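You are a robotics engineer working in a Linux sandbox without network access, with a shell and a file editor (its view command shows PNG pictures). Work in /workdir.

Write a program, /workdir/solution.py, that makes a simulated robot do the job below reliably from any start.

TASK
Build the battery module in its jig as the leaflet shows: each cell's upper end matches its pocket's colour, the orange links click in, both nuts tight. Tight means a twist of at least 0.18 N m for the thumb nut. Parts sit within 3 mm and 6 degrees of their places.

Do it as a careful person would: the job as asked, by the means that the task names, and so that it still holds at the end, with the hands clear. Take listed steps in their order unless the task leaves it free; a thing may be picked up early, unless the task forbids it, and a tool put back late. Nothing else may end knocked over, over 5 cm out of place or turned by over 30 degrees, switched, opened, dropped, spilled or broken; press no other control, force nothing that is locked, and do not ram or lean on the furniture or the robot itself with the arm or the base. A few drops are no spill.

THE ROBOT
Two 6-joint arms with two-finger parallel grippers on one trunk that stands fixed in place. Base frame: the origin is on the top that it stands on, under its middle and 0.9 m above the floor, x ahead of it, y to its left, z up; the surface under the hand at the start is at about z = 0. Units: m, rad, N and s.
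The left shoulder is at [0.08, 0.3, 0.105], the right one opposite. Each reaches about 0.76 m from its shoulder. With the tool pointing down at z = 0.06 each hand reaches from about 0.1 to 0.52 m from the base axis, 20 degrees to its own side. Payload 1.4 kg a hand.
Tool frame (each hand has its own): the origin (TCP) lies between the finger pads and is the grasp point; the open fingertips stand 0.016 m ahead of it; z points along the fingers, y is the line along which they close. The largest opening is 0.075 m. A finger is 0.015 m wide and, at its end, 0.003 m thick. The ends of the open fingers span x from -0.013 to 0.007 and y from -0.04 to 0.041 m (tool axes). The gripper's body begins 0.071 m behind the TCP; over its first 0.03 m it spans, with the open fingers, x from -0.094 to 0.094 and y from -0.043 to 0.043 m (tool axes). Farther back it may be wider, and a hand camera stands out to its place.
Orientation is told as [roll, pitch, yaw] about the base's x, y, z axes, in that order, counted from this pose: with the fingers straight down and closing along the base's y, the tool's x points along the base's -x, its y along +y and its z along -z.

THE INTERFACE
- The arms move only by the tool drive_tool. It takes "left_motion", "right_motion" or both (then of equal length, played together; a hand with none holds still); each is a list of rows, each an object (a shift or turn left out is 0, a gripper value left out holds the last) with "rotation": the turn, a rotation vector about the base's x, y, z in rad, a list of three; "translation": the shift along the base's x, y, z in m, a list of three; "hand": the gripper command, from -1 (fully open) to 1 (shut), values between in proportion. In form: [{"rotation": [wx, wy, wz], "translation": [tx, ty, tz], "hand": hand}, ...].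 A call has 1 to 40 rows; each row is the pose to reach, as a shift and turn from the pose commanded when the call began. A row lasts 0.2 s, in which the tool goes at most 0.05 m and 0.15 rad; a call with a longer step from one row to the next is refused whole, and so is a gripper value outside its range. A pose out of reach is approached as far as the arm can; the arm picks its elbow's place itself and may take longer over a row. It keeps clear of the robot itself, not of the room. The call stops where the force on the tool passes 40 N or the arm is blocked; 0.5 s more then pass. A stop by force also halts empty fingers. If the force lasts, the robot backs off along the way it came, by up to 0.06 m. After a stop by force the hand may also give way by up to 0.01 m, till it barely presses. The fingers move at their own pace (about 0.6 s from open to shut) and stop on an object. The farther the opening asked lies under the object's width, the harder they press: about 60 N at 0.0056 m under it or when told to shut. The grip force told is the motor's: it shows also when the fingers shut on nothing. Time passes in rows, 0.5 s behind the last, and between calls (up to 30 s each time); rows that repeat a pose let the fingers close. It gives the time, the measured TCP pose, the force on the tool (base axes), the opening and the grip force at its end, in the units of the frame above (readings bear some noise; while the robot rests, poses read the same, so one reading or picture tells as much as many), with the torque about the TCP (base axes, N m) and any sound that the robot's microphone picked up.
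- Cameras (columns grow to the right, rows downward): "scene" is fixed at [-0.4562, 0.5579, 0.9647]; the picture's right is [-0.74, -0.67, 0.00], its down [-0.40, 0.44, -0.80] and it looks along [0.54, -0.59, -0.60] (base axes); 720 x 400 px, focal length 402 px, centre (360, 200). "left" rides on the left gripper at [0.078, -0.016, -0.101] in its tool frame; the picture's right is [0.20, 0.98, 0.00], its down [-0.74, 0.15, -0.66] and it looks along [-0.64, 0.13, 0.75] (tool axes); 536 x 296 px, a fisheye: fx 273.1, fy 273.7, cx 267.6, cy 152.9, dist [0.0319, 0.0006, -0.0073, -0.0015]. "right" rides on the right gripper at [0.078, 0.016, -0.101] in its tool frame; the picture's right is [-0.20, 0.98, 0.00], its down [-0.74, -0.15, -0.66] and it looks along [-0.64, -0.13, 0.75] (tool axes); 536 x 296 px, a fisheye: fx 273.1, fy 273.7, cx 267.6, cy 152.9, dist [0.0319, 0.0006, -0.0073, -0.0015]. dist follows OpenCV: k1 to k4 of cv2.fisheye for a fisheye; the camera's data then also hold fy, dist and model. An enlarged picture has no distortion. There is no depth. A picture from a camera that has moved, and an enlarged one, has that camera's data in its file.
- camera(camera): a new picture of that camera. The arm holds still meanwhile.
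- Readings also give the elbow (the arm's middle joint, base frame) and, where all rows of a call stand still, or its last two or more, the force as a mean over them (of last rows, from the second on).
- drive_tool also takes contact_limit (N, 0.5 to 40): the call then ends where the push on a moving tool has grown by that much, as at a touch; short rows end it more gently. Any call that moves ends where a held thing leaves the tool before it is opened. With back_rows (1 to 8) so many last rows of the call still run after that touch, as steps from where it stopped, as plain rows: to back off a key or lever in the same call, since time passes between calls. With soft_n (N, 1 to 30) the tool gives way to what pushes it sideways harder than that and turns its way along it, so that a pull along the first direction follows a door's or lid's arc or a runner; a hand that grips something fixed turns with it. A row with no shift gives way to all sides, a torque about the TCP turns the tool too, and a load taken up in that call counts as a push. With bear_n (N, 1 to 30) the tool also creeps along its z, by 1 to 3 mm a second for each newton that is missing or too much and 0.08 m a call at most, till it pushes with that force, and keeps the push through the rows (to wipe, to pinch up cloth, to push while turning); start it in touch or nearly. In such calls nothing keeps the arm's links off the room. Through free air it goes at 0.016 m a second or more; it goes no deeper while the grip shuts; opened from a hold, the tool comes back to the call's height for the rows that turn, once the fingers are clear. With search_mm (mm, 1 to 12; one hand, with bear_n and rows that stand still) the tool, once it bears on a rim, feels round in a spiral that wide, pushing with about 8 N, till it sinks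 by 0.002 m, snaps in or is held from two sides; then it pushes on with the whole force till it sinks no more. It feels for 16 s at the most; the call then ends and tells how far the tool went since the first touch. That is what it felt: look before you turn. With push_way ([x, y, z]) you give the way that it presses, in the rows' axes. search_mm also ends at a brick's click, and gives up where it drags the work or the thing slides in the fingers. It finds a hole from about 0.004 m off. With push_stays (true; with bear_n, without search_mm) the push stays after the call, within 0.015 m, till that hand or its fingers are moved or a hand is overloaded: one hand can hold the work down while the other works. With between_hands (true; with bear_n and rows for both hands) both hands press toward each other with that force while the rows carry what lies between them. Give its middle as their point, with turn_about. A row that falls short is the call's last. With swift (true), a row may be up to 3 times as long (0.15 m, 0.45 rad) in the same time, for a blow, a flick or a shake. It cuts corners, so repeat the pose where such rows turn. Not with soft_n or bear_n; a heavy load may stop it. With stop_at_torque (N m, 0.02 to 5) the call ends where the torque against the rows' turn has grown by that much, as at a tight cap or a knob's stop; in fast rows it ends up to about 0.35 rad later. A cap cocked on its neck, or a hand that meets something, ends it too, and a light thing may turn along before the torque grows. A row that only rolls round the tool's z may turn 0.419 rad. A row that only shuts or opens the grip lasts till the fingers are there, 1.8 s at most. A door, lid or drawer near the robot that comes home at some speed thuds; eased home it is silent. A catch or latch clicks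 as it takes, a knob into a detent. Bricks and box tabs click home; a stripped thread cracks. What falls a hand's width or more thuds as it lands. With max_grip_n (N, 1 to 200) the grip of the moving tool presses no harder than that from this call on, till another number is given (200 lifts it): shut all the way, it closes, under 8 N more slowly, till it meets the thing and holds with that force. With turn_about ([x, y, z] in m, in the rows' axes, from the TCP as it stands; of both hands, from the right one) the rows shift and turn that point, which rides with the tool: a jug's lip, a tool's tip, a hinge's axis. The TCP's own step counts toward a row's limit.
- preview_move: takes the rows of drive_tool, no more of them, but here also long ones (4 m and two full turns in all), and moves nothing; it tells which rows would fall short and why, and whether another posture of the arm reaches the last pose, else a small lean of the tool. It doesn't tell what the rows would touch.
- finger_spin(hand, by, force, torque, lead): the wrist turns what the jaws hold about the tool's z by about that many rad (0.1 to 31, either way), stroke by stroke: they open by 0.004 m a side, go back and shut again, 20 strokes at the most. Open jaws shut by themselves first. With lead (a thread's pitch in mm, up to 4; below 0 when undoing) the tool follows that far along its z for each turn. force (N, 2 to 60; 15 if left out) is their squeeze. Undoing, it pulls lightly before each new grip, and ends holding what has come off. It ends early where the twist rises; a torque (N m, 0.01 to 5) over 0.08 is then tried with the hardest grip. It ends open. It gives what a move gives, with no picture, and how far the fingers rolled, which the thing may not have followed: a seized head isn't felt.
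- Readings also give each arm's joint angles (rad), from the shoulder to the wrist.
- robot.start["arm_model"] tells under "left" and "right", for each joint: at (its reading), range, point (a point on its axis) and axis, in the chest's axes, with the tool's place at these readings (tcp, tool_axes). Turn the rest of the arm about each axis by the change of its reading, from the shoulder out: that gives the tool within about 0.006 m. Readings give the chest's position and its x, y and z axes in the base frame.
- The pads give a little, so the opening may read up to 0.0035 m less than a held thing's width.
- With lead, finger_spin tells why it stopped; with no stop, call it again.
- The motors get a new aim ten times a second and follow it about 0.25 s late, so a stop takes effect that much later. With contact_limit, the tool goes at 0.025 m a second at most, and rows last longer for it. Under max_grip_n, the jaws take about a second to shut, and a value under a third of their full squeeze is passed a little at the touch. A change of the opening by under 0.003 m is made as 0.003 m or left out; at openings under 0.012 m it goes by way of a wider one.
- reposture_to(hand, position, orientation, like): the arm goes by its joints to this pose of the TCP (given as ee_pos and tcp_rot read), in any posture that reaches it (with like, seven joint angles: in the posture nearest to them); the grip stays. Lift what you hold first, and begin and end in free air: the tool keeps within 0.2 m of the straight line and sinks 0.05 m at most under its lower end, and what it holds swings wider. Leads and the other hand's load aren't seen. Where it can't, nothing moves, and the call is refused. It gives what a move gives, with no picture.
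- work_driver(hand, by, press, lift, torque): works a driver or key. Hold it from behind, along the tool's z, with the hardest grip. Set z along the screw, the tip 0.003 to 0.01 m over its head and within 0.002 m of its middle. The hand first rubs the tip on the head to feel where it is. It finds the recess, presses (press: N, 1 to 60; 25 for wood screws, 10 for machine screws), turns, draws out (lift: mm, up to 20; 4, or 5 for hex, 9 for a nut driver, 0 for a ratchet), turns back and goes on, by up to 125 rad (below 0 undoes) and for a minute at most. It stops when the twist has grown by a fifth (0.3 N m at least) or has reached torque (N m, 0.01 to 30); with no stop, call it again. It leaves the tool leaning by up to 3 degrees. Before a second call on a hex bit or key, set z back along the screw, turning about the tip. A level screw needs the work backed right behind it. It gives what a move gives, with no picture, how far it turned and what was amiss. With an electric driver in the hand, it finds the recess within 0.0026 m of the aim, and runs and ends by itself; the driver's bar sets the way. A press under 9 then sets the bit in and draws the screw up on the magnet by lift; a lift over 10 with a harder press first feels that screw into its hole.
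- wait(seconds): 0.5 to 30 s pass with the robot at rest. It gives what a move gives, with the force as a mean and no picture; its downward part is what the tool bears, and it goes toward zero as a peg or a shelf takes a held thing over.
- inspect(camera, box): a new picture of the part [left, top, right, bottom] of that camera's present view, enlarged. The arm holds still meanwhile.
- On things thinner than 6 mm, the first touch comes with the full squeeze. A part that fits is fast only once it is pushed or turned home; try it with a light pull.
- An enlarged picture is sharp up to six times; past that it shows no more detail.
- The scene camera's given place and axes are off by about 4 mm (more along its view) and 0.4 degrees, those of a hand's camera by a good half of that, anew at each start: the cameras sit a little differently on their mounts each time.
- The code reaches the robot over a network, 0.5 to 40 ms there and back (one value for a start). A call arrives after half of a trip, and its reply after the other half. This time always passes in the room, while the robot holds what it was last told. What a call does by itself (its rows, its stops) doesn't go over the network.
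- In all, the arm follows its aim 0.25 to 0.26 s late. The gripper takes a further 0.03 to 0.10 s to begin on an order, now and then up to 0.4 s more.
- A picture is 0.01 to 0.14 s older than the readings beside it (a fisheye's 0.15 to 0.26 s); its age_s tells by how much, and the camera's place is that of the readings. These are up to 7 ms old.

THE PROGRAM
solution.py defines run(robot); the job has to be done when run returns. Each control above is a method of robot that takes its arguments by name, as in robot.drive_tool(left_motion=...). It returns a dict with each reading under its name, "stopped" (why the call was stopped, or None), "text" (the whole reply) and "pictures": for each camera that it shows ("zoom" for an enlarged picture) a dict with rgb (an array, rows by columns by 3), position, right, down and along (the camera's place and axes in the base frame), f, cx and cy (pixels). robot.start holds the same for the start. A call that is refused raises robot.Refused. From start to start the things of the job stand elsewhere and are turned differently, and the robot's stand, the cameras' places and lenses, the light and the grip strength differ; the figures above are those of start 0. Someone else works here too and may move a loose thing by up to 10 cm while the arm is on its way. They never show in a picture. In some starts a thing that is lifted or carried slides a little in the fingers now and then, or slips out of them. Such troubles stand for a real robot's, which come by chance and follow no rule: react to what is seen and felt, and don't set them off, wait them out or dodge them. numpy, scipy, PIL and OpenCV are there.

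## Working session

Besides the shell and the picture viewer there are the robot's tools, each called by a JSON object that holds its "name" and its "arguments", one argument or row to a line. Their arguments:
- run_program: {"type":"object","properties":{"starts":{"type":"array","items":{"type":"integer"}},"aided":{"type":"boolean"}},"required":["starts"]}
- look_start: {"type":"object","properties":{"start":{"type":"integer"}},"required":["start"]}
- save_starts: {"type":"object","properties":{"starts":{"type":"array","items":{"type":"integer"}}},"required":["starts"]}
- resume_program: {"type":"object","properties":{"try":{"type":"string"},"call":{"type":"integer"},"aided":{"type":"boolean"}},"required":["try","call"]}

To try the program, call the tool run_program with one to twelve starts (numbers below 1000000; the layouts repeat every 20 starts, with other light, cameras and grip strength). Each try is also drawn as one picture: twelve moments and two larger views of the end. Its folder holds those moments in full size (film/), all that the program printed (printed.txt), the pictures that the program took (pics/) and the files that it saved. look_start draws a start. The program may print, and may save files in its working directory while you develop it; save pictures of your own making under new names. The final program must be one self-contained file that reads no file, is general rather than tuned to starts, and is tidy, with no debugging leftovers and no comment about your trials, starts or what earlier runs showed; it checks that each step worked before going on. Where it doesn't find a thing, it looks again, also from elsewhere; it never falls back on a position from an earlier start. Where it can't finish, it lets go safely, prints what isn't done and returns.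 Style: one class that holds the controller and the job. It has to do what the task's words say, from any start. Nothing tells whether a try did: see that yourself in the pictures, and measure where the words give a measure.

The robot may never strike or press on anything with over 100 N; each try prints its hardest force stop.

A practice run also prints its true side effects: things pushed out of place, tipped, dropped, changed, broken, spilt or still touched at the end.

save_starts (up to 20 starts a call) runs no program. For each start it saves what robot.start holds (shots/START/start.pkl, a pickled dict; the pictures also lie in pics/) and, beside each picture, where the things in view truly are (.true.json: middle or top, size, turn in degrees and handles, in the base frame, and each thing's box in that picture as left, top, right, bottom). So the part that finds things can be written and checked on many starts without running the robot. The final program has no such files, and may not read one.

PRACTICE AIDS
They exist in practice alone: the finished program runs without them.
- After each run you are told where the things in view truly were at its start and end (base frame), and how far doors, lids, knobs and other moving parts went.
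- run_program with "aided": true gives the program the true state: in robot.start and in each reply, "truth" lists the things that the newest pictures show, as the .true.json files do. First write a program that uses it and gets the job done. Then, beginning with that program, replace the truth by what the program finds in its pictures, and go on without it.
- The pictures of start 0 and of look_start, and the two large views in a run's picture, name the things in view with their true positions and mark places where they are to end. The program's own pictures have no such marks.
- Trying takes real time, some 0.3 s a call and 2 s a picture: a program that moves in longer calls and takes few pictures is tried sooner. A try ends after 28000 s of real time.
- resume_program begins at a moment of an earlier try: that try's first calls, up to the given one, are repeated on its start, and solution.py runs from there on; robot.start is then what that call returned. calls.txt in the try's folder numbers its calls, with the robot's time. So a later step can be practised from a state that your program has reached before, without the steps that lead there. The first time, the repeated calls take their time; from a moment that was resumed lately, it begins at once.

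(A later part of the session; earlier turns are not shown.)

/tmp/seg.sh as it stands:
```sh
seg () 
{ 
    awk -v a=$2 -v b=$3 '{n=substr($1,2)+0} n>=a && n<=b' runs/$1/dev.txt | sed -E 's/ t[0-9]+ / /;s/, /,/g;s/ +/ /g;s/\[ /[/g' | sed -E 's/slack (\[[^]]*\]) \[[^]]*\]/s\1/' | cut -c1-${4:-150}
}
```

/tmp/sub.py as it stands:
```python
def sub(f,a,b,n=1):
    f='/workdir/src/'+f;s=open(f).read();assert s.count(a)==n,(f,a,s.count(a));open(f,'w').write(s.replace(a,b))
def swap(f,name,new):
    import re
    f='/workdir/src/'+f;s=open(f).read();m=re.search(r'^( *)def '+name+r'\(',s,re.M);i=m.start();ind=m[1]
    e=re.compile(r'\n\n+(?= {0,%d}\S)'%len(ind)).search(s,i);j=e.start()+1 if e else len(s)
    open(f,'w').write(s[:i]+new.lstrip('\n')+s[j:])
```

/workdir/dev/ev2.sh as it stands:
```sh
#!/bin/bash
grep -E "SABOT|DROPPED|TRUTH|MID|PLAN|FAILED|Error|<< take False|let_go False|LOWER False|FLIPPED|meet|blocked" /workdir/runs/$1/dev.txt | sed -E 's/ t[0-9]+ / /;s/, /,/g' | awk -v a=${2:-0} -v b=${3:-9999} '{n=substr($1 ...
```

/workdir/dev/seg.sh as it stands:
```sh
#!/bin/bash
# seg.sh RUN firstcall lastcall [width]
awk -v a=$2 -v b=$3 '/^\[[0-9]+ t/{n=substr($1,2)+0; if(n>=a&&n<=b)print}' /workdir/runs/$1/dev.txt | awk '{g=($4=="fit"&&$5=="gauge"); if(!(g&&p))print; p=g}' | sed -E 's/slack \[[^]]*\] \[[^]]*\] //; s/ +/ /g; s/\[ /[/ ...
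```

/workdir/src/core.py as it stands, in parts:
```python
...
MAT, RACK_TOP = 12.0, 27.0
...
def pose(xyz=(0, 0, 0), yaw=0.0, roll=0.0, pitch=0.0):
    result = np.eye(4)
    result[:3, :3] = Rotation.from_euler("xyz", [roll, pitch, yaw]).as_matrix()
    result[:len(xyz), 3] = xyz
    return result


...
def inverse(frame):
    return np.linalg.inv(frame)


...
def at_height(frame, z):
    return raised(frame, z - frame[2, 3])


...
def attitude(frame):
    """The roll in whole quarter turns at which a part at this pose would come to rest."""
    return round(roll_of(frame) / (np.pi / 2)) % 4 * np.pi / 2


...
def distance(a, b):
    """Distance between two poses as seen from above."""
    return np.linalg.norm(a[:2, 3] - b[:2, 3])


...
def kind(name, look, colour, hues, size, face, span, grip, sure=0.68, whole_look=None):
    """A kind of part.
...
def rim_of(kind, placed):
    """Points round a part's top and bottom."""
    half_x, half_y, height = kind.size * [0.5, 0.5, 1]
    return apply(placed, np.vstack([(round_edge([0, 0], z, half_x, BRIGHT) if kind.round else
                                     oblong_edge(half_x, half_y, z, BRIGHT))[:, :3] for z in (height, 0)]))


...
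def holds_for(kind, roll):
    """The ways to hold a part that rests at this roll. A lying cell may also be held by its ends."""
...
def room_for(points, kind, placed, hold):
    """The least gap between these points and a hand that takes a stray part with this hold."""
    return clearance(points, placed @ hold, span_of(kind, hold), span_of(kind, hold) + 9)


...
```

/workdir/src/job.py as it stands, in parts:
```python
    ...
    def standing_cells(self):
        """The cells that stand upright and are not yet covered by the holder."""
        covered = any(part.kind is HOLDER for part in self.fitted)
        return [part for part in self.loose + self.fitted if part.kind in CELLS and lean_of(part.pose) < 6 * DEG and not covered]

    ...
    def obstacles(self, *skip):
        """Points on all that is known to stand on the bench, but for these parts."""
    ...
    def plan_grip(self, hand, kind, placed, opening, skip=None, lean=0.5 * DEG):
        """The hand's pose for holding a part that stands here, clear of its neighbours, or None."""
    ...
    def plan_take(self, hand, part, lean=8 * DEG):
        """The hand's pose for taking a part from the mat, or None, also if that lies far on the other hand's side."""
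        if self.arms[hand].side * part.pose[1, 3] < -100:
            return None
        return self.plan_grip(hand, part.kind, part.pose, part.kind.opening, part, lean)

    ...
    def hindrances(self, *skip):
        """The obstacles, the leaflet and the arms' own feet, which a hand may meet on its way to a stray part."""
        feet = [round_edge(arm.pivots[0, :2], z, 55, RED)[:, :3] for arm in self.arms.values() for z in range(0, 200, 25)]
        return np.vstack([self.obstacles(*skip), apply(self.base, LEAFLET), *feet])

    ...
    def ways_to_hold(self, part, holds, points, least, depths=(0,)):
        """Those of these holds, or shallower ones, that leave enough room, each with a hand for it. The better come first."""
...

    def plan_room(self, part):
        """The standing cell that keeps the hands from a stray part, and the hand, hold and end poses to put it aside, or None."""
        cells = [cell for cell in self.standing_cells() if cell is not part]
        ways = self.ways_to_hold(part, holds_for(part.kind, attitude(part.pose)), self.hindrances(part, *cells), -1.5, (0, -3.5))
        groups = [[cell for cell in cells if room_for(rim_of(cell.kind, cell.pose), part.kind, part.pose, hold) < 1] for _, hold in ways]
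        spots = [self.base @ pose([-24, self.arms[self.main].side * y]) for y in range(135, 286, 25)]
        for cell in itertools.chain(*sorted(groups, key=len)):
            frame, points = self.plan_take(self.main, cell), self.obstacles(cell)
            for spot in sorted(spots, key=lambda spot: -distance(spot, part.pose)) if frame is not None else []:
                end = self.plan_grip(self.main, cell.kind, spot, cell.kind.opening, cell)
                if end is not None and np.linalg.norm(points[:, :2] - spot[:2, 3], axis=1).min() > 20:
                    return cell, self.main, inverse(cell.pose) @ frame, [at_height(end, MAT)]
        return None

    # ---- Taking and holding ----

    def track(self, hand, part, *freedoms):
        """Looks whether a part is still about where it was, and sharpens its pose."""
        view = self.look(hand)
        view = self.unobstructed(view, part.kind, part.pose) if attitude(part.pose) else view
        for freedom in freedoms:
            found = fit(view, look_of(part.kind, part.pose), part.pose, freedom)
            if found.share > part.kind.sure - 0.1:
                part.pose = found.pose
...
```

```bash
cd /workdir/src; cat ctl.py; cat h9.py x9.py x2.py tail.py; cat /tmp/p7.py; cat /tmp/sub.py
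```

```text
class ModuleBuilder:
    """Drives the two arms and does the job."""

    def __init__(self, robot):
        self.robot = robot
        self.readings = robot.start
        self.arms = {hand: self.new_arm(hand) for hand in HANDS}
        self.base = None
        self.main, self.helper = HANDS
        self.loose, self.fitted, self.rack = [], [], []
        self.upset, self.last_seen = set(), None
        self.dice = np.random.default_rng(0)
        self.snaps, self.snags, self.twists = 0, 0, []

    # ---- Kinematics ----

    def new_arm(self, hand):
        start = self.robot.start
        model, picture = start["arm_model"][hand], start["pictures"][hand]
        chest = np.array(start["chest position"])
        axes = np.array(model["axis"])[JOINTS]
        tool, camera = pose(1000 * (chest + model["tcp"])), pose(1000 * np.array(picture["position"]))
        tool[:3, :3] = Rotation.from_matrix(np.array(model["tool_axes"]).T * [-1, 1, -1]).as_matrix()
        camera[:3, :3] = Rotation.from_matrix(np.c_[picture["right"], picture["down"], picture["along"]]).as_matrix()
        limits = np.array(model["range"])[JOINTS] + [0.03, -0.03]
        limits[2, 0] = STRAIGHTEST_ELBOW
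        return SimpleNamespace(
            axes=axes / np.linalg.norm(axes, axis=1)[:, None], pivots=1000 * (chest + np.array(model["point"])[JOINTS]),
            home=np.array(model["at"])[JOINTS], limits=limits, tool=tool,
            mount=inverse(self.read_pose(hand)) @ camera, offsets=np.zeros(6), shift=np.zeros(3),
            aim=self.read_pose(hand), rests=1, sightings=[], held=None, side=1 if hand == "left" else -1,
            lens=(picture["f"], [picture["cx"], picture["cy"]], picture["rgb"].shape[1::-1]))

    def read_pose(self, hand):
        roll, pitch, yaw = self.readings[hand + "_tcp_rot"]
        return pose(1000 * np.array(self.readings[hand + "_ee_pos"]), yaw, roll, pitch)

    def read_joints(self, hand):
        return np.array(self.readings[hand + "_joint angles"])[JOINTS]

    def width(self, hand):
        return 1000 * self.readings[hand + "_width"]

    def chain(self, hand, joints):
        """The hand's pose at these joint angles, its Jacobian, and where the joints are."""
        arm, frame, axes, pivots = self.arms[hand], np.eye(4), [], []
        for axis, pivot, angle in zip(arm.axes, arm.pivots, joints - arm.home):
            axes.append(frame[:3, :3] @ axis)
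            pivots.append(apply(frame, pivot))
            link = from_twist(np.r_[pivot, angle * axis])
            link[:3, 3] -= link[:3, :3] @ pivot
            frame = frame @ link
        frame = frame @ arm.tool
        return frame, np.c_[np.cross(axes, frame[:3, 3] - np.array(pivots)), axes].T, np.array(pivots)

    def correction(self, hand, joints):
        """What turns a pose as read into the true one, in this posture."""
        arm = self.arms[hand]
        return pose(arm.shift) @ self.chain(hand, joints + arm.offsets)[0] @ inverse(self.chain(hand, joints)[0])

    def hand_pose(self, hand):
        return self.correction(hand, self.read_joints(hand)) @ self.read_pose(hand)

    def solve(self, hand, goal, joints=None):
        """Joint readings that bring the hand to the goal, and the pose reached: at a limit it leans."""
        arm = self.arms[hand]
        limits = arm.limits.T.copy()
        limits[1, 3] -= WRIST_SAG * np.sin(lean_of(goal))
        joints = np.clip(self.read_joints(hand) if joints is None else joints, *limits)
        weights = np.array([1, 1, 1, 30, 30, 100])
        for _ in range(25):
            frame, jacobian, _ = self.chain(hand, joints + arm.offsets)
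            frame = shifted(frame, arm.shift)
            step = lsq_linear(weights[:, None] * jacobian, weights * gap(frame, goal),
                              np.clip(limits - joints, -0.4, 0.4), method="bvls").x
            if np.abs(step).max() < 2e-5:
                break
            joints = joints + step
        return joints, frame

    def reaches(self, hand, goal, lean=0.5 * DEG):
        miss = gap(self.solve(hand, goal, self.arms[hand].home)[1], goal)
        return np.linalg.norm(miss[:3]) < 1 and np.linalg.norm(miss[3:5]) < lean and abs(miss[5]) < 0.5 * DEG + lean / 4

    # ---- Motion ----

    def drive(self, hand, changes, opening=None, **options):
        """Plays rows, each a shift and turn from the commanded pose, and keeps track of that pose.

        Raises InterruptedError if the held part has left the fingers.
        """
        arm = self.arms[hand]
        rows = [{"translation": [float(v) / 1000 for v in change[:3]], "rotation": [float(v) for v in change[3:]]}
                for change in changes]
        if opening is not None:
            rows[0]["hand"] = float(np.clip(1 - 2 * opening / WIDEST, -1, 1))
        self.readings = self.robot.drive_tool(**{hand + "_motion": rows}, **options)
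        whole = not self.readings["stopped"] and "out of reach" not in self.readings["text"]
        arm.aim = shifted(arm.aim, changes[-1])
        if not whole:
            self.reset_aim(hand)
        self.snaps += "snap" in self.readings["text"]
        if arm.held and (self.width(hand) < arm.held.span - 6 or "left the tool" in self.readings["text"]):
            self.upset.add(arm.held.kind.name)
            self.last_seen, arm.held = self.hand_pose(hand)[:2, 3], None
            self.move(hand, raised(self.hand_pose(hand), 25))
            raise InterruptedError
        return whole

    def reset_aim(self, hand):
        """Takes the pose as read for the commanded one, after a stop or a push has shifted that unseen."""
        self.arms[hand].aim, self.arms[hand].rests = self.read_pose(hand), 0

    def refine_aim(self, hand):
        """In free air the hand comes to rest, on average, where it is commanded."""
        arm = self.arms[hand]
        slack = gap(arm.aim, self.read_pose(hand))
        arm.rests = 1 if np.linalg.norm(slack[:3]) > 11 else min(arm.rests + 1, 8)
        arm.aim = shifted(arm.aim, slack / arm.rests)

    def withdraw(self, hand, goal):
        """Goes from a push to a pose in free air."""
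        for _ in range(4):
            self.move(hand, goal, stride=10)
            self.reset_aim(hand)
            if self.hand_pose(hand)[2, 3] > goal[2, 3] - 5:
                return
        raise RuntimeError(f"the {hand} hand does not come clear")

    def follow(self, hand, frames, opening=None):
        """Leads the hand through these poses and comes to rest. False if it was stopped."""
        arm, joints = self.arms[hand], self.read_joints(hand)
        slack, aims = gap(self.read_pose(hand), arm.aim), [arm.aim]
        for i, frame in enumerate(frames, 1):
            joints, reached = self.solve(hand, frame, joints)
            aim = shifted(inverse(self.correction(hand, joints)) @ reached, (1 - i / len(frames)) * slack)
            step, last = gap(aims[-1], aim), aims[-1]
            count = int(max(np.linalg.norm(step[:3]) / 45, np.linalg.norm(step[3:]) / 0.14)) + 1
            aims += [shifted(last, step * (k + 1) / count) for k in range(count)]
        aims = aims[1:] + aims[-1:] * 2
        return all(self.drive(hand, [gap(arm.aim, aim) for aim in aims[first:first + 40]], opening)
                   for first in range(0, len(aims), 40))

    def move(self, hand, goal, opening=None, stride=30):
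        return self.follow(hand, between(self.hand_pose(hand), goal, stride, self.inward_yaw(hand) / 2)[1:], opening)

    def route(self, hand, goal):
        """Poses that lead over all that stands on the way, to the goal or above it."""
        held, points = self.arms[hand].held, self.obstacles()
        hang, radius = FINGER_TIP, 55
        if held:
            corners = np.vstack([rim_of(held.kind, pose(-frame[:3, 3]) @ frame @ held.relative)
                                 for frame in (self.hand_pose(hand), goal)])
            hang, radius = max(hang, -corners[:, 2].min()), max(radius, np.linalg.norm(corners[:, :2], axis=1).max() + 15)
        frames, heights = between(self.hand_pose(hand), goal, 25, self.inward_yaw(hand) / 2), []
        for frame in frames:
            away = np.linalg.norm(points[:, :2] - frame[:2, 3], axis=1)
            tops = (points[:, 2] - np.clip(away - radius, 0, 60))[away < radius + 90]
            heights.append(max(frame[2, 3], tops.max(initial=MAT + 20) + hang + 15 + 70 * np.sin(lean_of(levelled(frame)))))
        heights = np.minimum(np.maximum.accumulate(heights), np.maximum.accumulate(heights[::-1])[::-1])
        heights[:-1] = np.maximum(heights[:-1], heights[1:])
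        return [at_height(frame, z) for frame, z in zip(frames, heights)]

    def travel(self, hand, goal, opening=None):
        """Rises, crosses over, and stops at or above the goal."""
        for _ in range(5):
            frames = self.route(hand, goal)
            if frames[0][2, 3] > self.hand_pose(hand)[2, 3] + 4 and not self.move(hand, frames[0]):
                continue
            self.follow(hand, frames[1:], opening)
            self.refine_aim(hand)
            if np.linalg.norm(gap(self.hand_pose(hand), frames[-1])[:3]) < 10:
                return
        raise RuntimeError(f"the {hand} hand does not get where it is sent")

    def grip(self, hand, opening, **options):
        self.drive(hand, [np.zeros(6)] * 2, opening, **options)

    def pinch(self, hand):
        """Shuts the fingers, with the command brought down to the hand so that it does not creep up meanwhile."""
        surplus = max(gap(self.read_pose(hand), self.arms[hand].aim)[2] - 1, 0)
        self.drive(hand, [np.r_[0, 0, -surplus, 0, 0, 0]] * 2, 0, max_grip_n=GRIP_FORCE)

    def settle(self, hand, goal, tolerance=0.6, tries=5):
        """Works off what friction leaves between the hand and the goal. False if something is in the way."""
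        goal = self.solve(hand, goal)[1]
        for attempt in range(tries + 1):
            miss = gap(self.hand_pose(hand), goal)
            size = max(np.linalg.norm(miss[:3] * [1, 1, 0.6]), 80 * np.linalg.norm(miss[3:]))
            pressing = np.linalg.norm(gap(self.read_pose(hand), self.arms[hand].aim)[:3]) > 14
            if size < tolerance or size > 10 or pressing or attempt == tries:
                return size < 3.5
            self.drive(hand, [miss] * 2)

    # ---- Vision ----

    def look(self, hand, points=None):
        """A picture from the hand's camera, enlarged round these points if there are any."""
        box = WIDE_BOX
        if points is not None:
            focal, centre, size = self.arms[hand].lens
            seen = apply(inverse(self.hand_pose(hand) @ self.arms[hand].mount), points)
            radius = np.linalg.norm(seen[:, :2], axis=1, keepdims=True)
            pixels = seen[:, :2] / radius * np.arctan2(radius, seen[:, 2:]) * 1.01 * focal + centre
            low, high = pixels.min(0) - 8, pixels.max(0) + 8
            if (low > 0).all() and (high < size).all():
                box = [int(value) for value in (*low, *high)]
        return self.new_view(hand, self.robot.inspect(camera=hand, box=box)["pictures"]["zoom"])

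    def new_view(self, hand, picture):
        frame = self.hand_pose(hand)
        camera = frame @ self.arms[hand].mount
        view = SimpleNamespace(rgb=cv2.GaussianBlur(picture["rgb"].astype(np.float32), (0, 0), 0.7),
                               focal=picture["f"], centre=np.array([picture["cx"], picture["cy"]]) - 0.5,
                               camera=camera, inward=inverse(camera), hand=frame, arm=hand,
                               hidden=np.zeros(picture["rgb"].shape[:2], np.uint8))
        bodies = [[(x, y, z) for x in (-8, 94) for y in (-43, 43) for z in (66, 90)]]
        for side in (-1, 1):
            for part in (FINGER[:4], FINGER[3:]):
                bodies.append([(x, side * (self.width(hand) / 2 + y), z) for z, front, inner, outer in part
                               for x, y in ((front, inner), (FINGER_BACK, inner), (FINGER_BACK, outer))])
        return without(view, *(apply(frame, body) for body in bodies))

    def calibrate_mount(self, hand, view):
        """Finds the camera's true place on the hand from the outline of the open fingers."""
        view.hidden[:] = 0
        freedom = (4, 4, 4, 0.3 * DEG, 0.3 * DEG, 0.3 * DEG)
        best = max((fit(view, finger_look, view.hand @ pose([0, y, z]), freedom, (14, 8, 4, 2))
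                    for y in (-4, 0, 4) for z in (-6, 0, 6)), key=lambda found: found.count)
        if best.share > 0.7:
            self.arms[hand].mount = inverse(best.pose) @ view.camera
        return best.share > 0.7

    def calibrate_arm(self, hand, view, base):
        """Adds a sighting of the module base and fits the joints' offsets to all of this arm's sightings."""
        arm = self.arms[hand]
        arm.sightings.append((self.read_joints(hand), self.read_pose(hand), inverse(view.hand) @ base))
        anchored = any(other.sightings for other in self.arms.values() if other is not arm)
        anchor = self.base if anchored else base
        offsets = np.array([1.0 if anchored else 0.01, 0.7, 0.7, 2.5, 2.5, 2.5]) * DEG
        spread = np.r_[offsets, [15, 15, 8] if anchored else [0.1, 0.1, 8], [0.01, 0.01, 1e-4] if anchored else [50, 50, 1]]
        noise = np.array([1, 1, 0.7, 0.25 * DEG, 0.25 * DEG, 0.6 * DEG])

        def misses(values):
            arm.offsets, arm.shift = values[:6], values[6:9]
            placed = pose(np.r_[anchor[:2, 3] + values[9:11], MAT], yaw_of(anchor) + values[11])
            return np.concatenate([gap(self.correction(hand, joints) @ read @ seen, placed) / noise
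                                   for joints, read, seen in arm.sightings] + [values / spread])

        values = least_squares(misses, np.zeros(12), x_scale=spread).x
        arm.offsets, arm.shift = values[:6], values[6:9]
        self.base = pose(np.r_[anchor[:2, 3] + values[9:11], MAT], yaw_of(anchor) + values[11])
MAXCALLS=1900
def harness(robot,steps,salt=0):
    seed=salt+int(abs(robot.start['left_ee_pos'][0]*1e4+robot.start['right_ee_pos'][0]*1e8+sum(robot.start['left_joint angles'])*1e3+(robot.start['pictures']['scene']['rgb'].sum() if 'scene' in robot.start.get('pictures',{}) else 0)))
    H=SimpleNamespace(rng=np.random.default_rng(seed),left=None,b=None,drops=0);real=robot.drive_tool
    class R:
        start=robot.start;Refused=robot.Refused
        def __getattr__(w,n): return getattr(robot,n)
        def drive_tool(w,**k):
            b=H.b;h='left' if 'left_motion' in k else 'right';held=b.arms[h].held;rows=k[h+'_motion']
            if held and H.left is not None and len(rows)>2:
                if H.left<len(rows)-2:
                    j=H.left;rows[:]=rows[:j+2]+[dict(rows[j+1]) for _ in range(3)];rows[j]['hand']=1-2*(held.span+5)/WIDEST
                    b.say('SABOTAGE',held.kind.name,j,len(rows),b.tag);H.left=None;H.drops+=1
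                    r=dict(real(**k));r['text']+=' left the tool';r['stopped']='slip';return r
                H.left-=len(rows)-2
            return real(**k)
    def where(b,w):
        B=[t for t in b.truth or [] if 'lower' in t['name']]
        b.say('TRUTH',[(np.round(1000*np.array(t['centre'])-np.r_[[256,127]-b.base[:2,3],0]).astype(int).tolist(),round(t['yaw']),t.get('tilt')) for t in b.truth or [] if w in t['name'] and 'holder' not in t['name'] and (w=='nut' or t.get('tilt',0)>8)])
    def go(b):
        H.b=b;plan_recovery,plan_room=b.plan_recovery,b.plan_room
        def pr(p):
            where(b,{'ell':'module cell','ink':'link'}.get(p.kind.name[-3:],p.kind.name[-3:]));b.checkpoint(str(b.ncall));b.say('MID',middle_of(p.kind,p.pose).round());return plan_recovery(p)
        def rm(p): r=plan_room(p);b.say('PLAN ROOM',r and (PP(r[0].pose),PP(r[3][0])));return r
        b.plan_recovery,b.plan_room=pr,rm
        steps(b,H)
    devrun(R(),go)
def trial(b,H,name,fn):
    n,d=b.ncall,H.drops
    try:
        fn()
        if H.drops>d or b.ncall-n>60: print(name,b.ncall-n,end='; ')
        return True
    except RuntimeError as e:
        b.say('FAILED',traceback.format_exc());print('FAILED',name,b.ncall,e,end='; ')
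        for h in HANDS: b.clear_hand(h)
    finally: H.left=None
def run(robot):
    def steps(b,H):
        b.prepare();b.find_kit();b.checkpoint('survey');build_in=b.build_in
        def bi(*a):
            H.left=int(H.rng.integers(5,26)) if H.rng.random()<.55 and not b.missing() and not any(attitude(p.pose) for p in b.loose) else None
            if not trial(b,H,a[0].name[0],lambda:build_in(*a)): raise KeyError('end')
        b.build_in=bi;b.fit_cells();audit(b,'cells')
    harness(robot,steps)
def run(robot):
    devrun(robot,full)


def run(robot):
    ModuleBuilder(robot).build()
exec(open('/tmp/p1.py').read())
import sys
def fresh(kind):
    b=restore('042_start9/ck_survey.pkl',20);b.dice=np.random.default_rng(0)
    b.rack=[slab(16,18,RACK_TOP) + [*cell.pose[:2, 3], 0] for cell in b.standing_cells()]
    if kind is RED_CELL: b.loose=[p for p in b.loose if p.kind is not RED_CELL]
    elif kind is LINK: b.loose=[p for p in b.loose if p.kind not in CELLS+[HOLDER]];b.loose.remove(b.lying(LINK)[0]) if 0 else None
    else: b.loose=b.lying(NUT)[:1]
    return b
def chain(kind,x,y,z,yaw,roll):
    b=fresh(kind);part=SimpleNamespace(kind=kind,pose=pose([x,y,z],yaw*DEG)@resting(kind,roll));b.loose.append(part);s='';t=time.time()
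    for i in range(7):
        if not attitude(part.pose): s+=' OK' if not b.astray(part) else ' ASTRAY';break
        p=b.plan_recovery(part)
        if not p:
            r=b.plan_room(part)
            if not r: s+=' NONE';break
            r[0].pose=r[3][0];s+=f' room{r[3][0][1,3]:.0f}';continue
        h,hold,(end,*_)=p;m=middle_of(kind,end);tip=attitude(end)!=attitude(part.pose)
        s+=f" {h[0]}:{'TIP' if tip else 'end' if span_of(kind,hold)!=kind.span else 'side'}{lean_of(part.pose@hold)/DEG:.0f}z{(part.pose@hold)[2,3]-z:.0f}>({m[0]:.0f},{m[1]:.0f},{yaw_of(end)/DEG:.0f})"
        part.pose=pose([*m[:2],MAT],yaw_of(end))@resting(kind,attitude(end))
    print(kind.name[:4],x,y,z,yaw,s,f'{time.time()-t:.0f}s',flush=True)
H=np.pi/2
if sys.argv[1]=='c':
    for a in [(311,163,12,0),(311,200,12,180),(303,273,28,30),(324,315,28,60),(306,330,28,0),(354,231,12,90),(242,270,12,100),(257,330,12,0),(218,-62,12,110),(107,402,0,40),(170,200,0,10),(180,60,0,130),(300,450,0,200),(256,127,31,20),(356,127,24,70),(400,230,12,90),(354,314,12,0),(305,100,12,0),(317,60,12,180),(266,98,31,25),(73,20,0,10),(150,330,0,60)]: chain(RED_CELL,*a,H)
else:
    for a in [(250,-30,12,0),(230,-100,12,70),(224,-250,12,200),(310,60,12,140),(190,20,0,10)]:
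        for r in (H,2*H): chain(NUT,*a,r)
    for a in [(250,-30,12,0),(300,-80,12,70),(320,100,12,140),(256,127,86,10)]:
        for r in (H,2*H): chain(LINK,*a,r)
def sub(f,a,b,n=1):
    f='/workdir/src/'+f;s=open(f).read();assert s.count(a)==n,(f,a,s.count(a));open(f,'w').write(s.replace(a,b))
def swap(f,name,new):
    import re
    f='/workdir/src/'+f;s=open(f).read();m=re.search(r'^( *)def '+name+r'\(',s,re.M);i=m.start();ind=m[1]
    e=re.compile(r'\n\n+(?= {0,%d}\S)'%len(ind)).search(s,i);j=e.start()+1 if e else len(s)
    open(f,'w').write(s[:i]+new.lstrip('\n')+s[j:])
```

```bash
cd /workdir/src; sed -n 238,268p job.py; sed -n 1,110p core.py
```

```text
            if room > least and lean < 44 * DEG:
                options.append((4 * lean - min(room, 4) - depth + self.dice.uniform(0, 2), hold))
        for (_, hold), hand in itertools.product(sorted(options, key=lambda option: option[0]), (self.main, self.helper)):
            if self.can_hold(hand, part.pose @ hold):
                yield hand, hold

    def plan_recovery(self, part):
        """The hand, hold and end poses that bring a stray part a step nearer to standing on the mat, or None.

        A part that is rolled over is tipped up a quarter turn: the hand leans one way to take it and the other
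        way to set it down. Where there is no room for that, it is first laid between the hands.
        """
        kind, roll, points = part.kind, attitude(part.pose), self.hindrances(part)
        ways = self.ways_to_hold(part, holds_for(kind, roll), points, -1.5, (0, -3.5, -7) if kind in CELLS else (0,))
        if not roll:
            return next(ways, None)
        twins = [pose(yaw=turn * DEG) for turn in range(0, 360, 360 if roll != np.pi else 15 if kind.round else 180)]
        hold, end_roll = tipping(kind, roll)
        if underside(kind, part.pose) > MAT - 6 and abs(lean_of(part.pose) - roll) < 6 * DEG:
            for hand, way in itertools.islice(self.ways_to_hold(part, [twin @ hold for twin in twins], points, 4), 2):
                ends = self.reachable(hand, hold, self.landings(kind, end_roll, hold, points))
                if ends:
                    part.pose = part.pose @ way @ inverse(hold)
                    return hand, hold, ends
        spots = [spot @ twin for spot in self.tipping_spots(kind, roll, points) for twin in twins]
        for hand, hold in ways:
            ends = self.reachable(hand, hold, (spot for spot in spots if room_for(points, kind, spot, hold) > 7))
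            if ends:
                return hand, hold, ends
        return None

"""Builds the battery module: cells, upper holder, links, protection board, lid and thumb nuts.

Lengths are in mm and angles in rad. Poses are 4 x 4 matrices. A part's frame lies in the middle of
its underside. A hand's frame lies at its TCP, with z toward the wrist and x away from its camera.
"""

import colorsys
import contextlib
import itertools
from types import SimpleNamespace

import cv2
import numpy as np
from scipy.optimize import least_squares, lsq_linear
from scipy.signal import detrend
from scipy.spatial.transform import Rotation

HANDS = ("left", "right")
JOINTS = [0, 1, 3, 4, 5, 6]
STRAIGHTEST_ELBOW, WRIST_SAG = 0.85, 0.08
DEG = np.pi / 180

# A finger's cross-sections: height, front edge, and the inner and outer face beyond half the opening.
FINGER = np.array([[-15.5, 4.3, 0.0, 2.65], [-8.6, 10.8, 0.0, 4.0], [-0.6, 18.0, 0.1, 5.45],
                   [9.4, 27.2, 0.7, 7.1], [19.4, 36.3, 1.35, 10.7], [34.4, 49.9, 2.3, 17.1],
                   [49.4, 63.4, 3.15, 23.4], [70.0, 82.0, 3.15, 27.0]])
FINGER_BACK = -6.2
FINGER_TIP = 15.5
WIDEST = 75.0
GRIP_FORCE, RUNNING_GRIP, TIGHTENING_GRIP = 30, 25, 58
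TIGHT = 0.25

MAT, RACK_TOP = 12.0, 27.0
TRAVEL = 168.0
LEVELS = (MAT, 0, 28, 45, 65, 86, 105)
WIDE_BOX = [100, 0, 436, 170]

# The module, in the frame of its base. Even pockets are red, odd ones blue.
POCKETS = np.array([[(i // 5 - 0.5) * 33, (i % 5 - 2) * 28] for i in range(10)])
STUDS = np.array([[0.0, -82.0], [0.0, 82.0]])
CELL, CAP = 65.0, 8.8
POCKET_FLOOR, POCKET_RIM, POST_TOP, STUD_TOP = 5.0, 19.0, 62.0, 113.0
LINK_SEAT, HOLDER_TOP, LID_TOP, THREAD_TOP = 72.0, 74.0, 100.5, 106.0

# The room behind the jig that the hands keep out of, since the leaflet stands there.
LEAFLET = np.array([[168 + 0.27 * z, y, z] for z in range(0, 271, 18) for y in range(-320, 121, 20)])

# Rounds of stands for looking over one hand's side of the bench: x, y, and the inward yaw in quarter turns.
STANDS = [[(270, 330, 0), (360, 330, 1), (340, 130, 1)], [(260, 40, 0), (280, 200, 0), (330, 260, 0.5)],
          [(140, 20, 1), (170, 140, 1), (215, 150, 0), (210, 290, 1), (210, 430, 0.6), (300, 440, 0.5), (370, 230, 1),
           (340, 40, 0.7), (280, 250, 1)]]

# Offsets (x, y, yaw) that are tried in turn where a part does not go in at once.
SEARCH = [(0, 0, 0)] * 2 + [(x * reach, y * reach, yaw * reach * DEG) for reach in (1, 1.8) for x, y, yaw in (
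    (0, 1, 0), (0, -1, 0), (1, 0, 0), (-1, 0, 0), (0, 0, 0.5), (0, 0, -0.5), (0.7, 0.7, 0), (-0.7, -0.7, 0),
    (0.7, -0.7, 0), (-0.7, 0.7, 0))]

# Weights of red, green and blue that make a colour stand out. Under ANY, every change of colour counts.
BRIGHT = np.array([1, 1, 1]) / 3
RED = np.array([1, -0.5, -0.5])
BLUE = np.array([-0.7, -0.3, 1])
GREEN = np.array([-0.5, 1, -0.5])
ORANGE = np.array([1, 0, -1.0])
YELLOW = np.array([0.5, 0.5, -1])
ANY = np.zeros(3)

# How far a fit may leave its guess: along the room's axes and about them.
FREE = (20, 20, 20, 6 * DEG, 6 * DEG, 6 * DEG)
LYING = (10, 10, 1.5, 0.3 * DEG, 0.3 * DEG, 6 * DEG)
FALLEN = (8, 8, 8, 5 * DEG, 5 * DEG, 5 * DEG)


def pose(xyz=(0, 0, 0), yaw=0.0, roll=0.0, pitch=0.0):
    result = np.eye(4)
    result[:3, :3] = Rotation.from_euler("xyz", [roll, pitch, yaw]).as_matrix()
    result[:len(xyz), 3] = xyz
    return result


def from_twist(twist):
    result = np.eye(4)
    result[:3, :3], result[:3, 3] = cv2.Rodrigues(np.array(twist[3:], float))[0], twist[:3]
    return result


def to_twist(frame):
    return np.r_[frame[:3, 3], Rotation.from_matrix(frame[:3, :3]).as_rotvec()]


def inverse(frame):
    return np.linalg.inv(frame)


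def apply(frame, points):
    return np.asarray(points, float) @ frame[:3, :3].T + frame[:3, 3]


def gap(start, end):
    """Shift and turn, along the room's axes, that lead from one pose to another."""
    return np.r_[end[:3, 3] - start[:3, 3], Rotation.from_matrix(end[:3, :3] @ start[:3, :3].T).as_rotvec()]


def shifted(frame, change):
    """The pose after a shift and turn along the room's axes."""
    result = from_twist(np.r_[change, np.zeros(6 - len(change))])
    result[:3, :3] = result[:3, :3] @ frame[:3, :3]
    result[:3, 3] += frame[:3, 3]
    return result
```

```bash
cd /workdir/src; cat > /tmp/e1.py <<'EOF'
exec(open('/tmp/sub.py').read())
swap('job.py','plan_room','''
    def plan_room(self, part):
        """A standing cell that keeps the hands from a stray part, and the hand, hold and end poses to put it aside, or None."""
        spots = [self.base @ pose([-24, self.arms[self.main].side * y]) for y in range(135, 286, 25)]
        spots.sort(key=lambda spot: -distance(spot, part.pose))
        cells = [cell for cell in self.standing_cells()
                 if cell is not part and min(distance(cell.pose, spot) for spot in spots) > 10]
        holds = [hold for _, hold in self.ways_to_hold(part, holds_for(part.kind, attitude(part.pose)),
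                                                       self.hindrances(part, *cells), -1.5, (0, -3.5))]

        def blocks(cell, placed, hold):
            return room_for(rim_of(cell.kind, placed), part.kind, part.pose, hold) < 1

        for hold in sorted(holds, key=lambda hold: sum(blocks(cell, cell.pose, hold) for cell in cells)):
            for cell in (cell for cell in cells if blocks(cell, cell.pose, hold)):
                frame, points = self.plan_take(self.main, cell), self.obstacles(cell)
                for spot in spots if frame is not None else []:
                    if np.linalg.norm(points[:, :2] - spot[:2, 3], axis=1).min() > 20 and not blocks(cell, spot, hold):
                        end = self.plan_grip(self.main, cell.kind, spot, cell.kind.opening, cell)
                        if end is not None:
                            return cell, self.main, inverse(cell.pose) @ frame, [at_height(end, MAT)]
        return None
''')
EOF
python3 /tmp/e1.py; ./mk.sh job.py devtail.py h9.py x9.py; cd /workdir; timeout 560 python3 /tmp/p7.py c
```

```text
red  311 163 12 0  NONE 2s
red  311 200 12 180  NONE 1s
red  303 273 28 30  room412 l:side0z19>(256,-47,-60) l:TIP35z2>(272,-47,72) OK 5s
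red  324 315 28 60  l:side0z19>(272,-28,-72) l:TIP35z2>(256,-28,84) OK 2s
red  306 330 28 0  room262 l:end15z19>(240,-66,-120) r:TIP35z2>(304,-66,96) OK 5s
red  354 231 12 90  room412 l:end15z26>(240,-66,-132) r:TIP35z18>(304,-66,96) OK 4s
red  242 270 12 100  room412 l:side0z19>(256,-28,-60) l:TIP35z18>(272,-47,72) OK 4s
red  257 330 12 0  room412 l:end15z19>(304,-66,-108) r:TIP35z18>(256,-47,132) OK 4s
red  218 -62 12 110  l:side0z19>(240,-28,-96) r:TIP35z18>(256,-47,60) OK 2s
red  107 402 0 40  l:side0z19>(240,-28,-108) r:TIP35z30>(256,-66,60) OK 2s
red  170 200 0 10  l:side15z18>(272,-28,-72) l:TIP35z30>(256,-66,60) OK 2s
red  180 60 0 130  l:side0z19>(272,-28,-72) l:TIP35z30>(272,-47,96) OK 2s
red  300 450 0 200  l:side0z19>(272,-28,-72) l:TIP35z30>(240,-66,72) OK 2s
red  256 127 31 20  l:end15z23>(240,-47,-108) r:TIP35z-1>(272,-66,72) OK 2s
red  356 127 24 70  l:side0z18>(272,-28,-72) l:TIP35z6>(288,-66,84) OK 2s
red  400 230 12 90  NONE 2s
red  354 314 12 0  room412 NONE 3s
red  305 100 12 0  l:side0z26>(272,-28,-72) l:TIP35z18>(256,-66,48) OK 2s
red  317 60 12 180  NONE 2s
red  266 98 31 25  l:end15z23>(240,-47,-108) r:TIP35z-1>(272,-66,84) OK 2s
red  73 20 0 10  r:side0z19>(240,-28,-108) r:TIP35z30>(256,-47,72) OK 2s
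red  150 330 0 60  room412 l:side30z21>(288,-28,-72) l:TIP35z30>(240,-66,60) OK 4s
```

{"name": "run_program", "arguments": {
  "starts": [6,9,114,31],
  "aided": true
}}

```text
start 6: the program ran to its end; ended at 789 s after 589 calls; force stops 0; side effects: none; picture: runs/044_start6/film.png
truly, at the start (base frame, m): module cell middle [0.284, 0.401, 0.045], turned -90.0 degrees; module cell middle [0.284, 0.329, 0.045], turned -90.0 degrees; module cell middle [0.284, 0.365, 0.045], turned -90.0 degrees; module cell middle [0.284, 0.293, 0.045], turned -90.0 degrees; module cell middle [0.284, 0.257, 0.045], turned -90.0 degrees; module cell middle [0.328, 0.401, 0.045], turned -90.0 degrees; module cell middle [0.328, 0.329, 0.045], turned -90.0 degrees; module cell middle [0.328, 0.365, 0.045], turned -90.0 degrees; module cell middle [0.328, 0.293, 0.045], turned -90.0 degrees; module cell middle [0.328, 0.257, 0.045], turned -90.0 degrees; upper cell holder middle [0.356, 0.127, 0.018], turned -90.0 degrees; protection board middle [0.386, 0.329, 0.023], turned -90.0 degrees; module lid middle [0.382, -0.214, 0.026], turned -90.0 degrees; cell link middle [0.286, -0.132, 0.019], turned -90.0 degrees; cell link middle [0.286, -0.17, 0.019], turned -90.0 degrees; cell link middle [0.286, -0.208, 0.019], turned -90.0 degrees
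truly, at the end (base frame, m): module cell middle [0.272, 0.155, 0.05], turned -90.0 degrees; module cell middle [0.273, 0.071, 0.05], turned 130.0 degrees; module cell middle [0.272, 0.099, 0.05], turned -46.0 degrees; module cell middle [0.24, 0.155, 0.05], turned 162.0 degrees; module cell middle [0.239, 0.071, 0.05], turned -115.0 degrees; module cell middle [0.273, 0.183, 0.05], turned -92.0 degrees; module cell middle [0.239, 0.183, 0.05], turned -93.0 degrees; module cell middle [0.273, 0.127, 0.05], turned -122.0 degrees; module cell middle [0.239, 0.127, 0.05], turned -135.0 degrees; module cell middle [0.239, 0.099, 0.05], turned -6.0 degrees; upper cell holder middle [0.356, 0.127, 0.018], turned -90.0 degrees; protection board middle [0.386, 0.329, 0.023], turned -90.0 degrees; module lid middle [0.382, -0.214, 0.026], turned -90.0 degrees; cell link middle [0.286, -0.132, 0.019], turned -90.0 degrees; cell link middle [0.286, -0.17, 0.019], turned -90.0 degrees; cell link middle [0.286, -0.208, 0.019], turned -90.0 degrees
r 98; r 74; b 67; b 74; b 89; cpu 54 pics 157

start 9: the program ran to its end; ended at 242 s after 145 calls; force stops 0; side effects: none; picture: runs/044_start9/film.png
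truly, at the start (base frame, m): module cell middle [0.284, 0.401, 0.045], turned -90.0 degrees; module cell middle [0.284, 0.329, 0.045], turned -90.0 degrees; module cell middle [0.284, 0.365, 0.045], turned -90.0 degrees; module cell middle [0.284, 0.293, 0.045], turned -90.0 degrees; module cell middle [0.284, 0.257, 0.045], turned -90.0 degrees; module cell middle [0.328, 0.401, 0.045], turned -90.0 degrees; module cell middle [0.328, 0.329, 0.045], turned -90.0 degrees; module cell middle [0.328, 0.365, 0.045], turned -90.0 degrees; module cell middle [0.328, 0.293, 0.045], turned -90.0 degrees; module cell middle [0.328, 0.257, 0.045], turned -90.0 degrees; upper cell holder middle [0.356, 0.127, 0.018], turned -90.0 degrees; protection board middle [0.386, 0.329, 0.023], turned -90.0 degrees; module lid middle [0.382, -0.214, 0.026], turned -90.0 degrees; cell link middle [0.286, -0.132, 0.019], turned -90.0 degrees; cell link middle [0.286, -0.17, 0.019], turned -90.0 degrees; cell link middle [0.286, -0.208, 0.019], turned -90.0 degrees
truly, at the end (base frame, m): module cell middle [0.284, 0.401, 0.045], turned -90.0 degrees; module cell middle [0.284, 0.329, 0.045], turned -90.0 degrees; module cell middle [0.284, 0.365, 0.045], turned -90.0 degrees; module cell middle [0.284, 0.293, 0.045], turned -90.0 degrees; module cell middle [0.033, 0.047, 0.009], turned -141.0 degrees; module cell middle [0.328, 0.401, 0.045], turned -90.0 degrees; module cell middle [0.328, 0.329, 0.045], turned -90.0 degrees; module cell middle [0.328, 0.365, 0.045], turned -90.0 degrees; module cell middle [0.328, 0.293, 0.045], turned -90.0 degrees; module cell middle [0.328, 0.257, 0.045], turned -90.0 degrees; upper cell holder middle [0.356, 0.127, 0.018], turned -90.0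 degrees; protection board middle [0.386, 0.329, 0.023], turned -90.0 degrees; module lid middle [0.382, -0.214, 0.026], turned -90.0 degrees; cell link middle [0.286, -0.132, 0.019], turned -90.0 degrees; cell link middle [0.286, -0.17, 0.019], turned -90.0 degrees; cell link middle [0.286, -0.208, 0.019], turned -90.0 degrees
FAILED r 144 something keeps the hand from the red cell; KeyError: 'end'
cpu 36 pics 62

start 114: the program ran to its end; ended at 333 s after 229 calls; force stops 0; side effects: none; picture: runs/044_start114/film.png
truly, at the start (base frame, m): module cell middle [0.284, 0.401, 0.045], turned -90.0 degrees; module cell middle [0.284, 0.329, 0.045], turned -90.0 degrees; module cell middle [0.284, 0.365, 0.045], turned -90.0 degrees; module cell middle [0.284, 0.293, 0.045], turned -90.0 degrees; module cell middle [0.284, 0.257, 0.045], turned -90.0 degrees; module cell middle [0.328, 0.401, 0.045], turned -90.0 degrees; module cell middle [0.328, 0.329, 0.045], turned -90.0 degrees; module cell middle [0.328, 0.365, 0.045], turned -90.0 degrees; module cell middle [0.328, 0.293, 0.045], turned -90.0 degrees; module cell middle [0.328, 0.257, 0.045], turned -90.0 degrees; upper cell holder middle [0.356, 0.127, 0.018], turned -90.0 degrees; protection board middle [0.386, 0.329, 0.023], turned -90.0 degrees; module lid middle [0.382, -0.214, 0.026], turned -90.0 degrees; cell link middle [0.286, -0.132, 0.019], turned -90.0 degrees; cell link middle [0.286, -0.17, 0.019], turned -90.0 degrees; cell link middle [0.286, -0.208, 0.019], turned -90.0 degrees
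truly, at the end (base frame, m): module cell middle [0.284, 0.401, 0.045], turned -90.0 degrees; module cell middle [0.284, 0.329, 0.045], turned -90.0 degrees; module cell middle [0.243, -0.039, 0.021], turned -157.0 degrees; module cell middle [0.284, 0.293, 0.045], turned -90.0 degrees; module cell middle [0.24, 0.071, 0.05], turned -86.0 degrees; module cell middle [0.328, 0.401, 0.045], turned -90.0 degrees; module cell middle [0.24, 0.183, 0.05], turned -90.0 degrees; module cell middle [0.328, 0.365, 0.045], turned -90.0 degrees; module cell middle [0.24, 0.127, 0.05], turned -90.0 degrees; module cell middle [0.328, 0.257, 0.045], turned -90.0 degrees; upper cell holder middle [0.356, 0.127, 0.018], turned -90.0 degrees; protection board middle [0.386, 0.329, 0.023], turned -90.0 degrees; module lid middle [0.382, -0.214, 0.026], turned -90.0 degrees; cell link middle [0.286, -0.132, 0.019], turned -90.0 degrees; cell link middle [0.286, -0.17, 0.019], turned -90.0 degrees; cell link middle [0.286, -0.208, 0.019], turned -90.0 degrees
FAILED r 194 the red cell cannot be set down; KeyError: 'end'
cpu 25 pics 70

start 31: the program ran to its end; ended at 666 s after 498 calls; force stops 0; side effects: none; picture: runs/044_start31/film.png
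truly, at the start (base frame, m): module cell middle [0.284, 0.401, 0.045], turned -90.0 degrees; module cell middle [0.284, 0.329, 0.045], turned -90.0 degrees; module cell middle [0.284, 0.365, 0.045], turned -90.0 degrees; module cell middle [0.284, 0.293, 0.045], turned -90.0 degrees; module cell middle [0.284, 0.257, 0.045], turned -90.0 degrees; module cell middle [0.328, 0.401, 0.045], turned -90.0 degrees; module cell middle [0.328, 0.329, 0.045], turned -90.0 degrees; module cell middle [0.328, 0.365, 0.045], turned -90.0 degrees; module cell middle [0.328, 0.293, 0.045], turned -90.0 degrees; module cell middle [0.328, 0.257, 0.045], turned -90.0 degrees; upper cell holder middle [0.356, 0.127, 0.018], turned -90.0 degrees; protection board middle [0.386, 0.329, 0.023], turned -90.0 degrees; module lid middle [0.382, -0.214, 0.026], turned -90.0 degrees; cell link middle [0.286, -0.132, 0.019], turned -90.0 degrees; cell link middle [0.286, -0.17, 0.019], turned -90.0 degrees; cell link middle [0.286, -0.208, 0.019], turned -90.0 degrees
truly, at the end (base frame, m): module cell middle [0.273, 0.155, 0.05], turned -175.0 degrees; module cell middle [0.273, 0.071, 0.05], turned -119.0 degrees; module cell middle [0.272, 0.099, 0.05], turned -50.0 degrees; module cell middle [0.24, 0.098, 0.05], turned 3.0 degrees; module cell middle [0.24, 0.071, 0.05], turned -89.0 degrees; module cell middle [0.324, 0.212, 0.033], turned -104.0 degrees; module cell middle [0.24, 0.183, 0.05], turned -89.0 degrees; module cell middle [0.273, 0.127, 0.05], turned -90.0 degrees; module cell middle [0.24, 0.127, 0.05], turned -91.0 degrees; module cell middle [0.24, 0.155, 0.05], turned 6.0 degrees; upper cell holder middle [0.356, 0.127, 0.018], turned -90.0 degrees; protection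 board middle [0.386, 0.329, 0.023], turned -90.0 degrees; module lid middle [0.382, -0.214, 0.026], turned -90.0 degrees; cell link middle [0.286, -0.132, 0.019], turned -90.0 degrees; cell link middle [0.286, -0.17, 0.019], turned -90.0 degrees; cell link middle [0.286, -0.208, 0.019], turned -90.0 degrees
r 50; r 66; r 65; b 91; b 42; FAILED b 497 no blue cell could be taken; KeyError: 'end'
cpu 51 pics 137
```

```bash
cd /workdir; . /tmp/seg.sh; dev/ev2.sh 044_start114 100 200 200 | tail -40; echo ------; dev/ev2.sh 044_start9 40 150 200 | tail -30; echo -----; dev/ev2.sh 044_start31 440 500 200 | tail -20
```

```text
[143 p42] SABOTAGE red cell 0 5 insert_cell
[145 p42] DROPPED {'red cell'} [273. 101. 154.]
[151 p45] TRUTH [([285,331,45],-90,180),([275,76,40],2,90),([285,295,45],-90,180),([329,403,45],-90,180),([329,367,45],-90,180),([329,259,45],-90,180)]
[151 p45] MID [277.  75.  42.]
[151 p45] PLAN red cell [276,108,42,90,-3,2] ('left',[280,75,59,0,12,2],([305,-57,21,90,0,-108],[273,-51,38,0,15,-108],3)) 1.6
[194 p60] FAILED Traceback (most recent call last):
------
[60 p23] SABOTAGE red cell 2 7 insert_cell
[62 p23] DROPPED {'red cell'} [239.  72. 178.]
[81 p33] TRUTH [([284,330,45],-90,180),([284,294,45],-90,180),([33,48,9],-141,90),([328,402,45],-90,180),([328,366,45],-90,180),([328,258,45],-90,180)]
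[81 p33] MID [33. 45. 16.]
[81 p33] PLAN red cell [54,20,18,94,0,-140] ('left',[40,37,26,0,-4,-50],([271,-38,21,90,0,-108],[251,-31,31,0,0,-18],4)) 1.4
[85 p35]     l 9 [ 38.2  37.9 145.5] [  0.1  -1.4 -50. ] slack [0. 0. 0.] [0. 0. 0.] F [1.0,3.9,-2.1]  w 50.0 0.0   ["left hand out of reach,approached as far as the arm can: row 2 (row 2: the arm wou
[86 p35] << take False
[99 p42] TRUTH [([284,330,45],-90,180),([284,294,45],-90,180),([33,48,9],-141,90),([328,402,45],-90,180),([328,366,45],-90,180),([328,258,45],-90,180)]
[99 p42] MID [34. 45. 16.]
[99 p42] PLAN red cell [55,20,18,94,0,-140] ('right',[46,30,27,0,4,130],([289,-31,21,90,0,-96],[277,-30,31,0,0,174],4)) 1.5
[104 p44]     r 9 [ 46.7  31.  159. ] [ -0.4  -0.3 129.9] slack [0. 0. 0.] [0. 0. 0.] F [-0.3,1.7,0.7]  w 27.4 0.1   ["right hand out of reach,approached as far as the arm can: row 1 (row 1: the arm w
[105 p44] << take False
[119 p51] TRUTH [([284,330,45],-90,180),([284,294,45],-90,180),([33,48,9],-141,90),([328,402,45],-90,180),([328,366,45],-90,180),([328,258,45],-90,180)]
[119 p51] MID [33. 45. 16.]
[119 p51] PLAN red cell [54,20,17,93,0,-140] ('right',[48,28,26,0,-12,130],([273,-31,21,90,0,-96],[263,-30,30,0,-15,174],4)) 1.4
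[124 p53]     r 9 [ 48.2  25.3 160.5] [ -0.5  -0.6 129.6] slack [0. 0. 0.] [0. 0. 0.] F [0.2,1.2,-1.0]  w 27.2 0.0   ["right hand out of reach,approached as far as the arm can: row 1 (row 1: the arm w
[125 p53] << take False
[139 p60] TRUTH [([284,330,45],-90,180),([284,294,45],-90,180),([33,48,9],-141,90),([328,402,45],-90,180),([328,366,45],-90,180),([328,258,45],-90,180)]
[139 p60] MID [33. 45. 16.]
[139 p60] PLAN red cell [54,20,18,94,0,-140] ('left',[33,45,25,0,-4,-50],([271,-76,21,90,0,-108],[241,-66,31,0,0,-18],4)) 1.3
[143 p62]     l 10 [ 33.5  45.5 154.4] [ -0.1  -1.  -49.9] slack [0. 0. 0.] [0. 0. 0.] F [-1.0,3.1,-1.4]  w 54.9 0.1   ["left hand out of reach,approached as far as the arm can: row 2 (row 2: the arm 
[144 p62] FAILED Traceback (most recent call last):
-----
[492 p135] SABOTAGE blue cell 9 14 insert_cell
[494 p135] DROPPED {'blue cell','red cell'} [287. 185. 223.]
[497 p137] TRUTH [([288,71,50],-119,180),([255,98,50],3,180),([339,212,33],-104,103),([288,127,50],-90,180),([255,155,50],6,180)]
[497 p137] MID [344. 215.  24.]
[497 p137] PLAN blue cell [314,216,11,67,1,89] None 1.2
[497 p137] PLAN ROOM None
[497 p137] FAILED Traceback (most recent call last):
```

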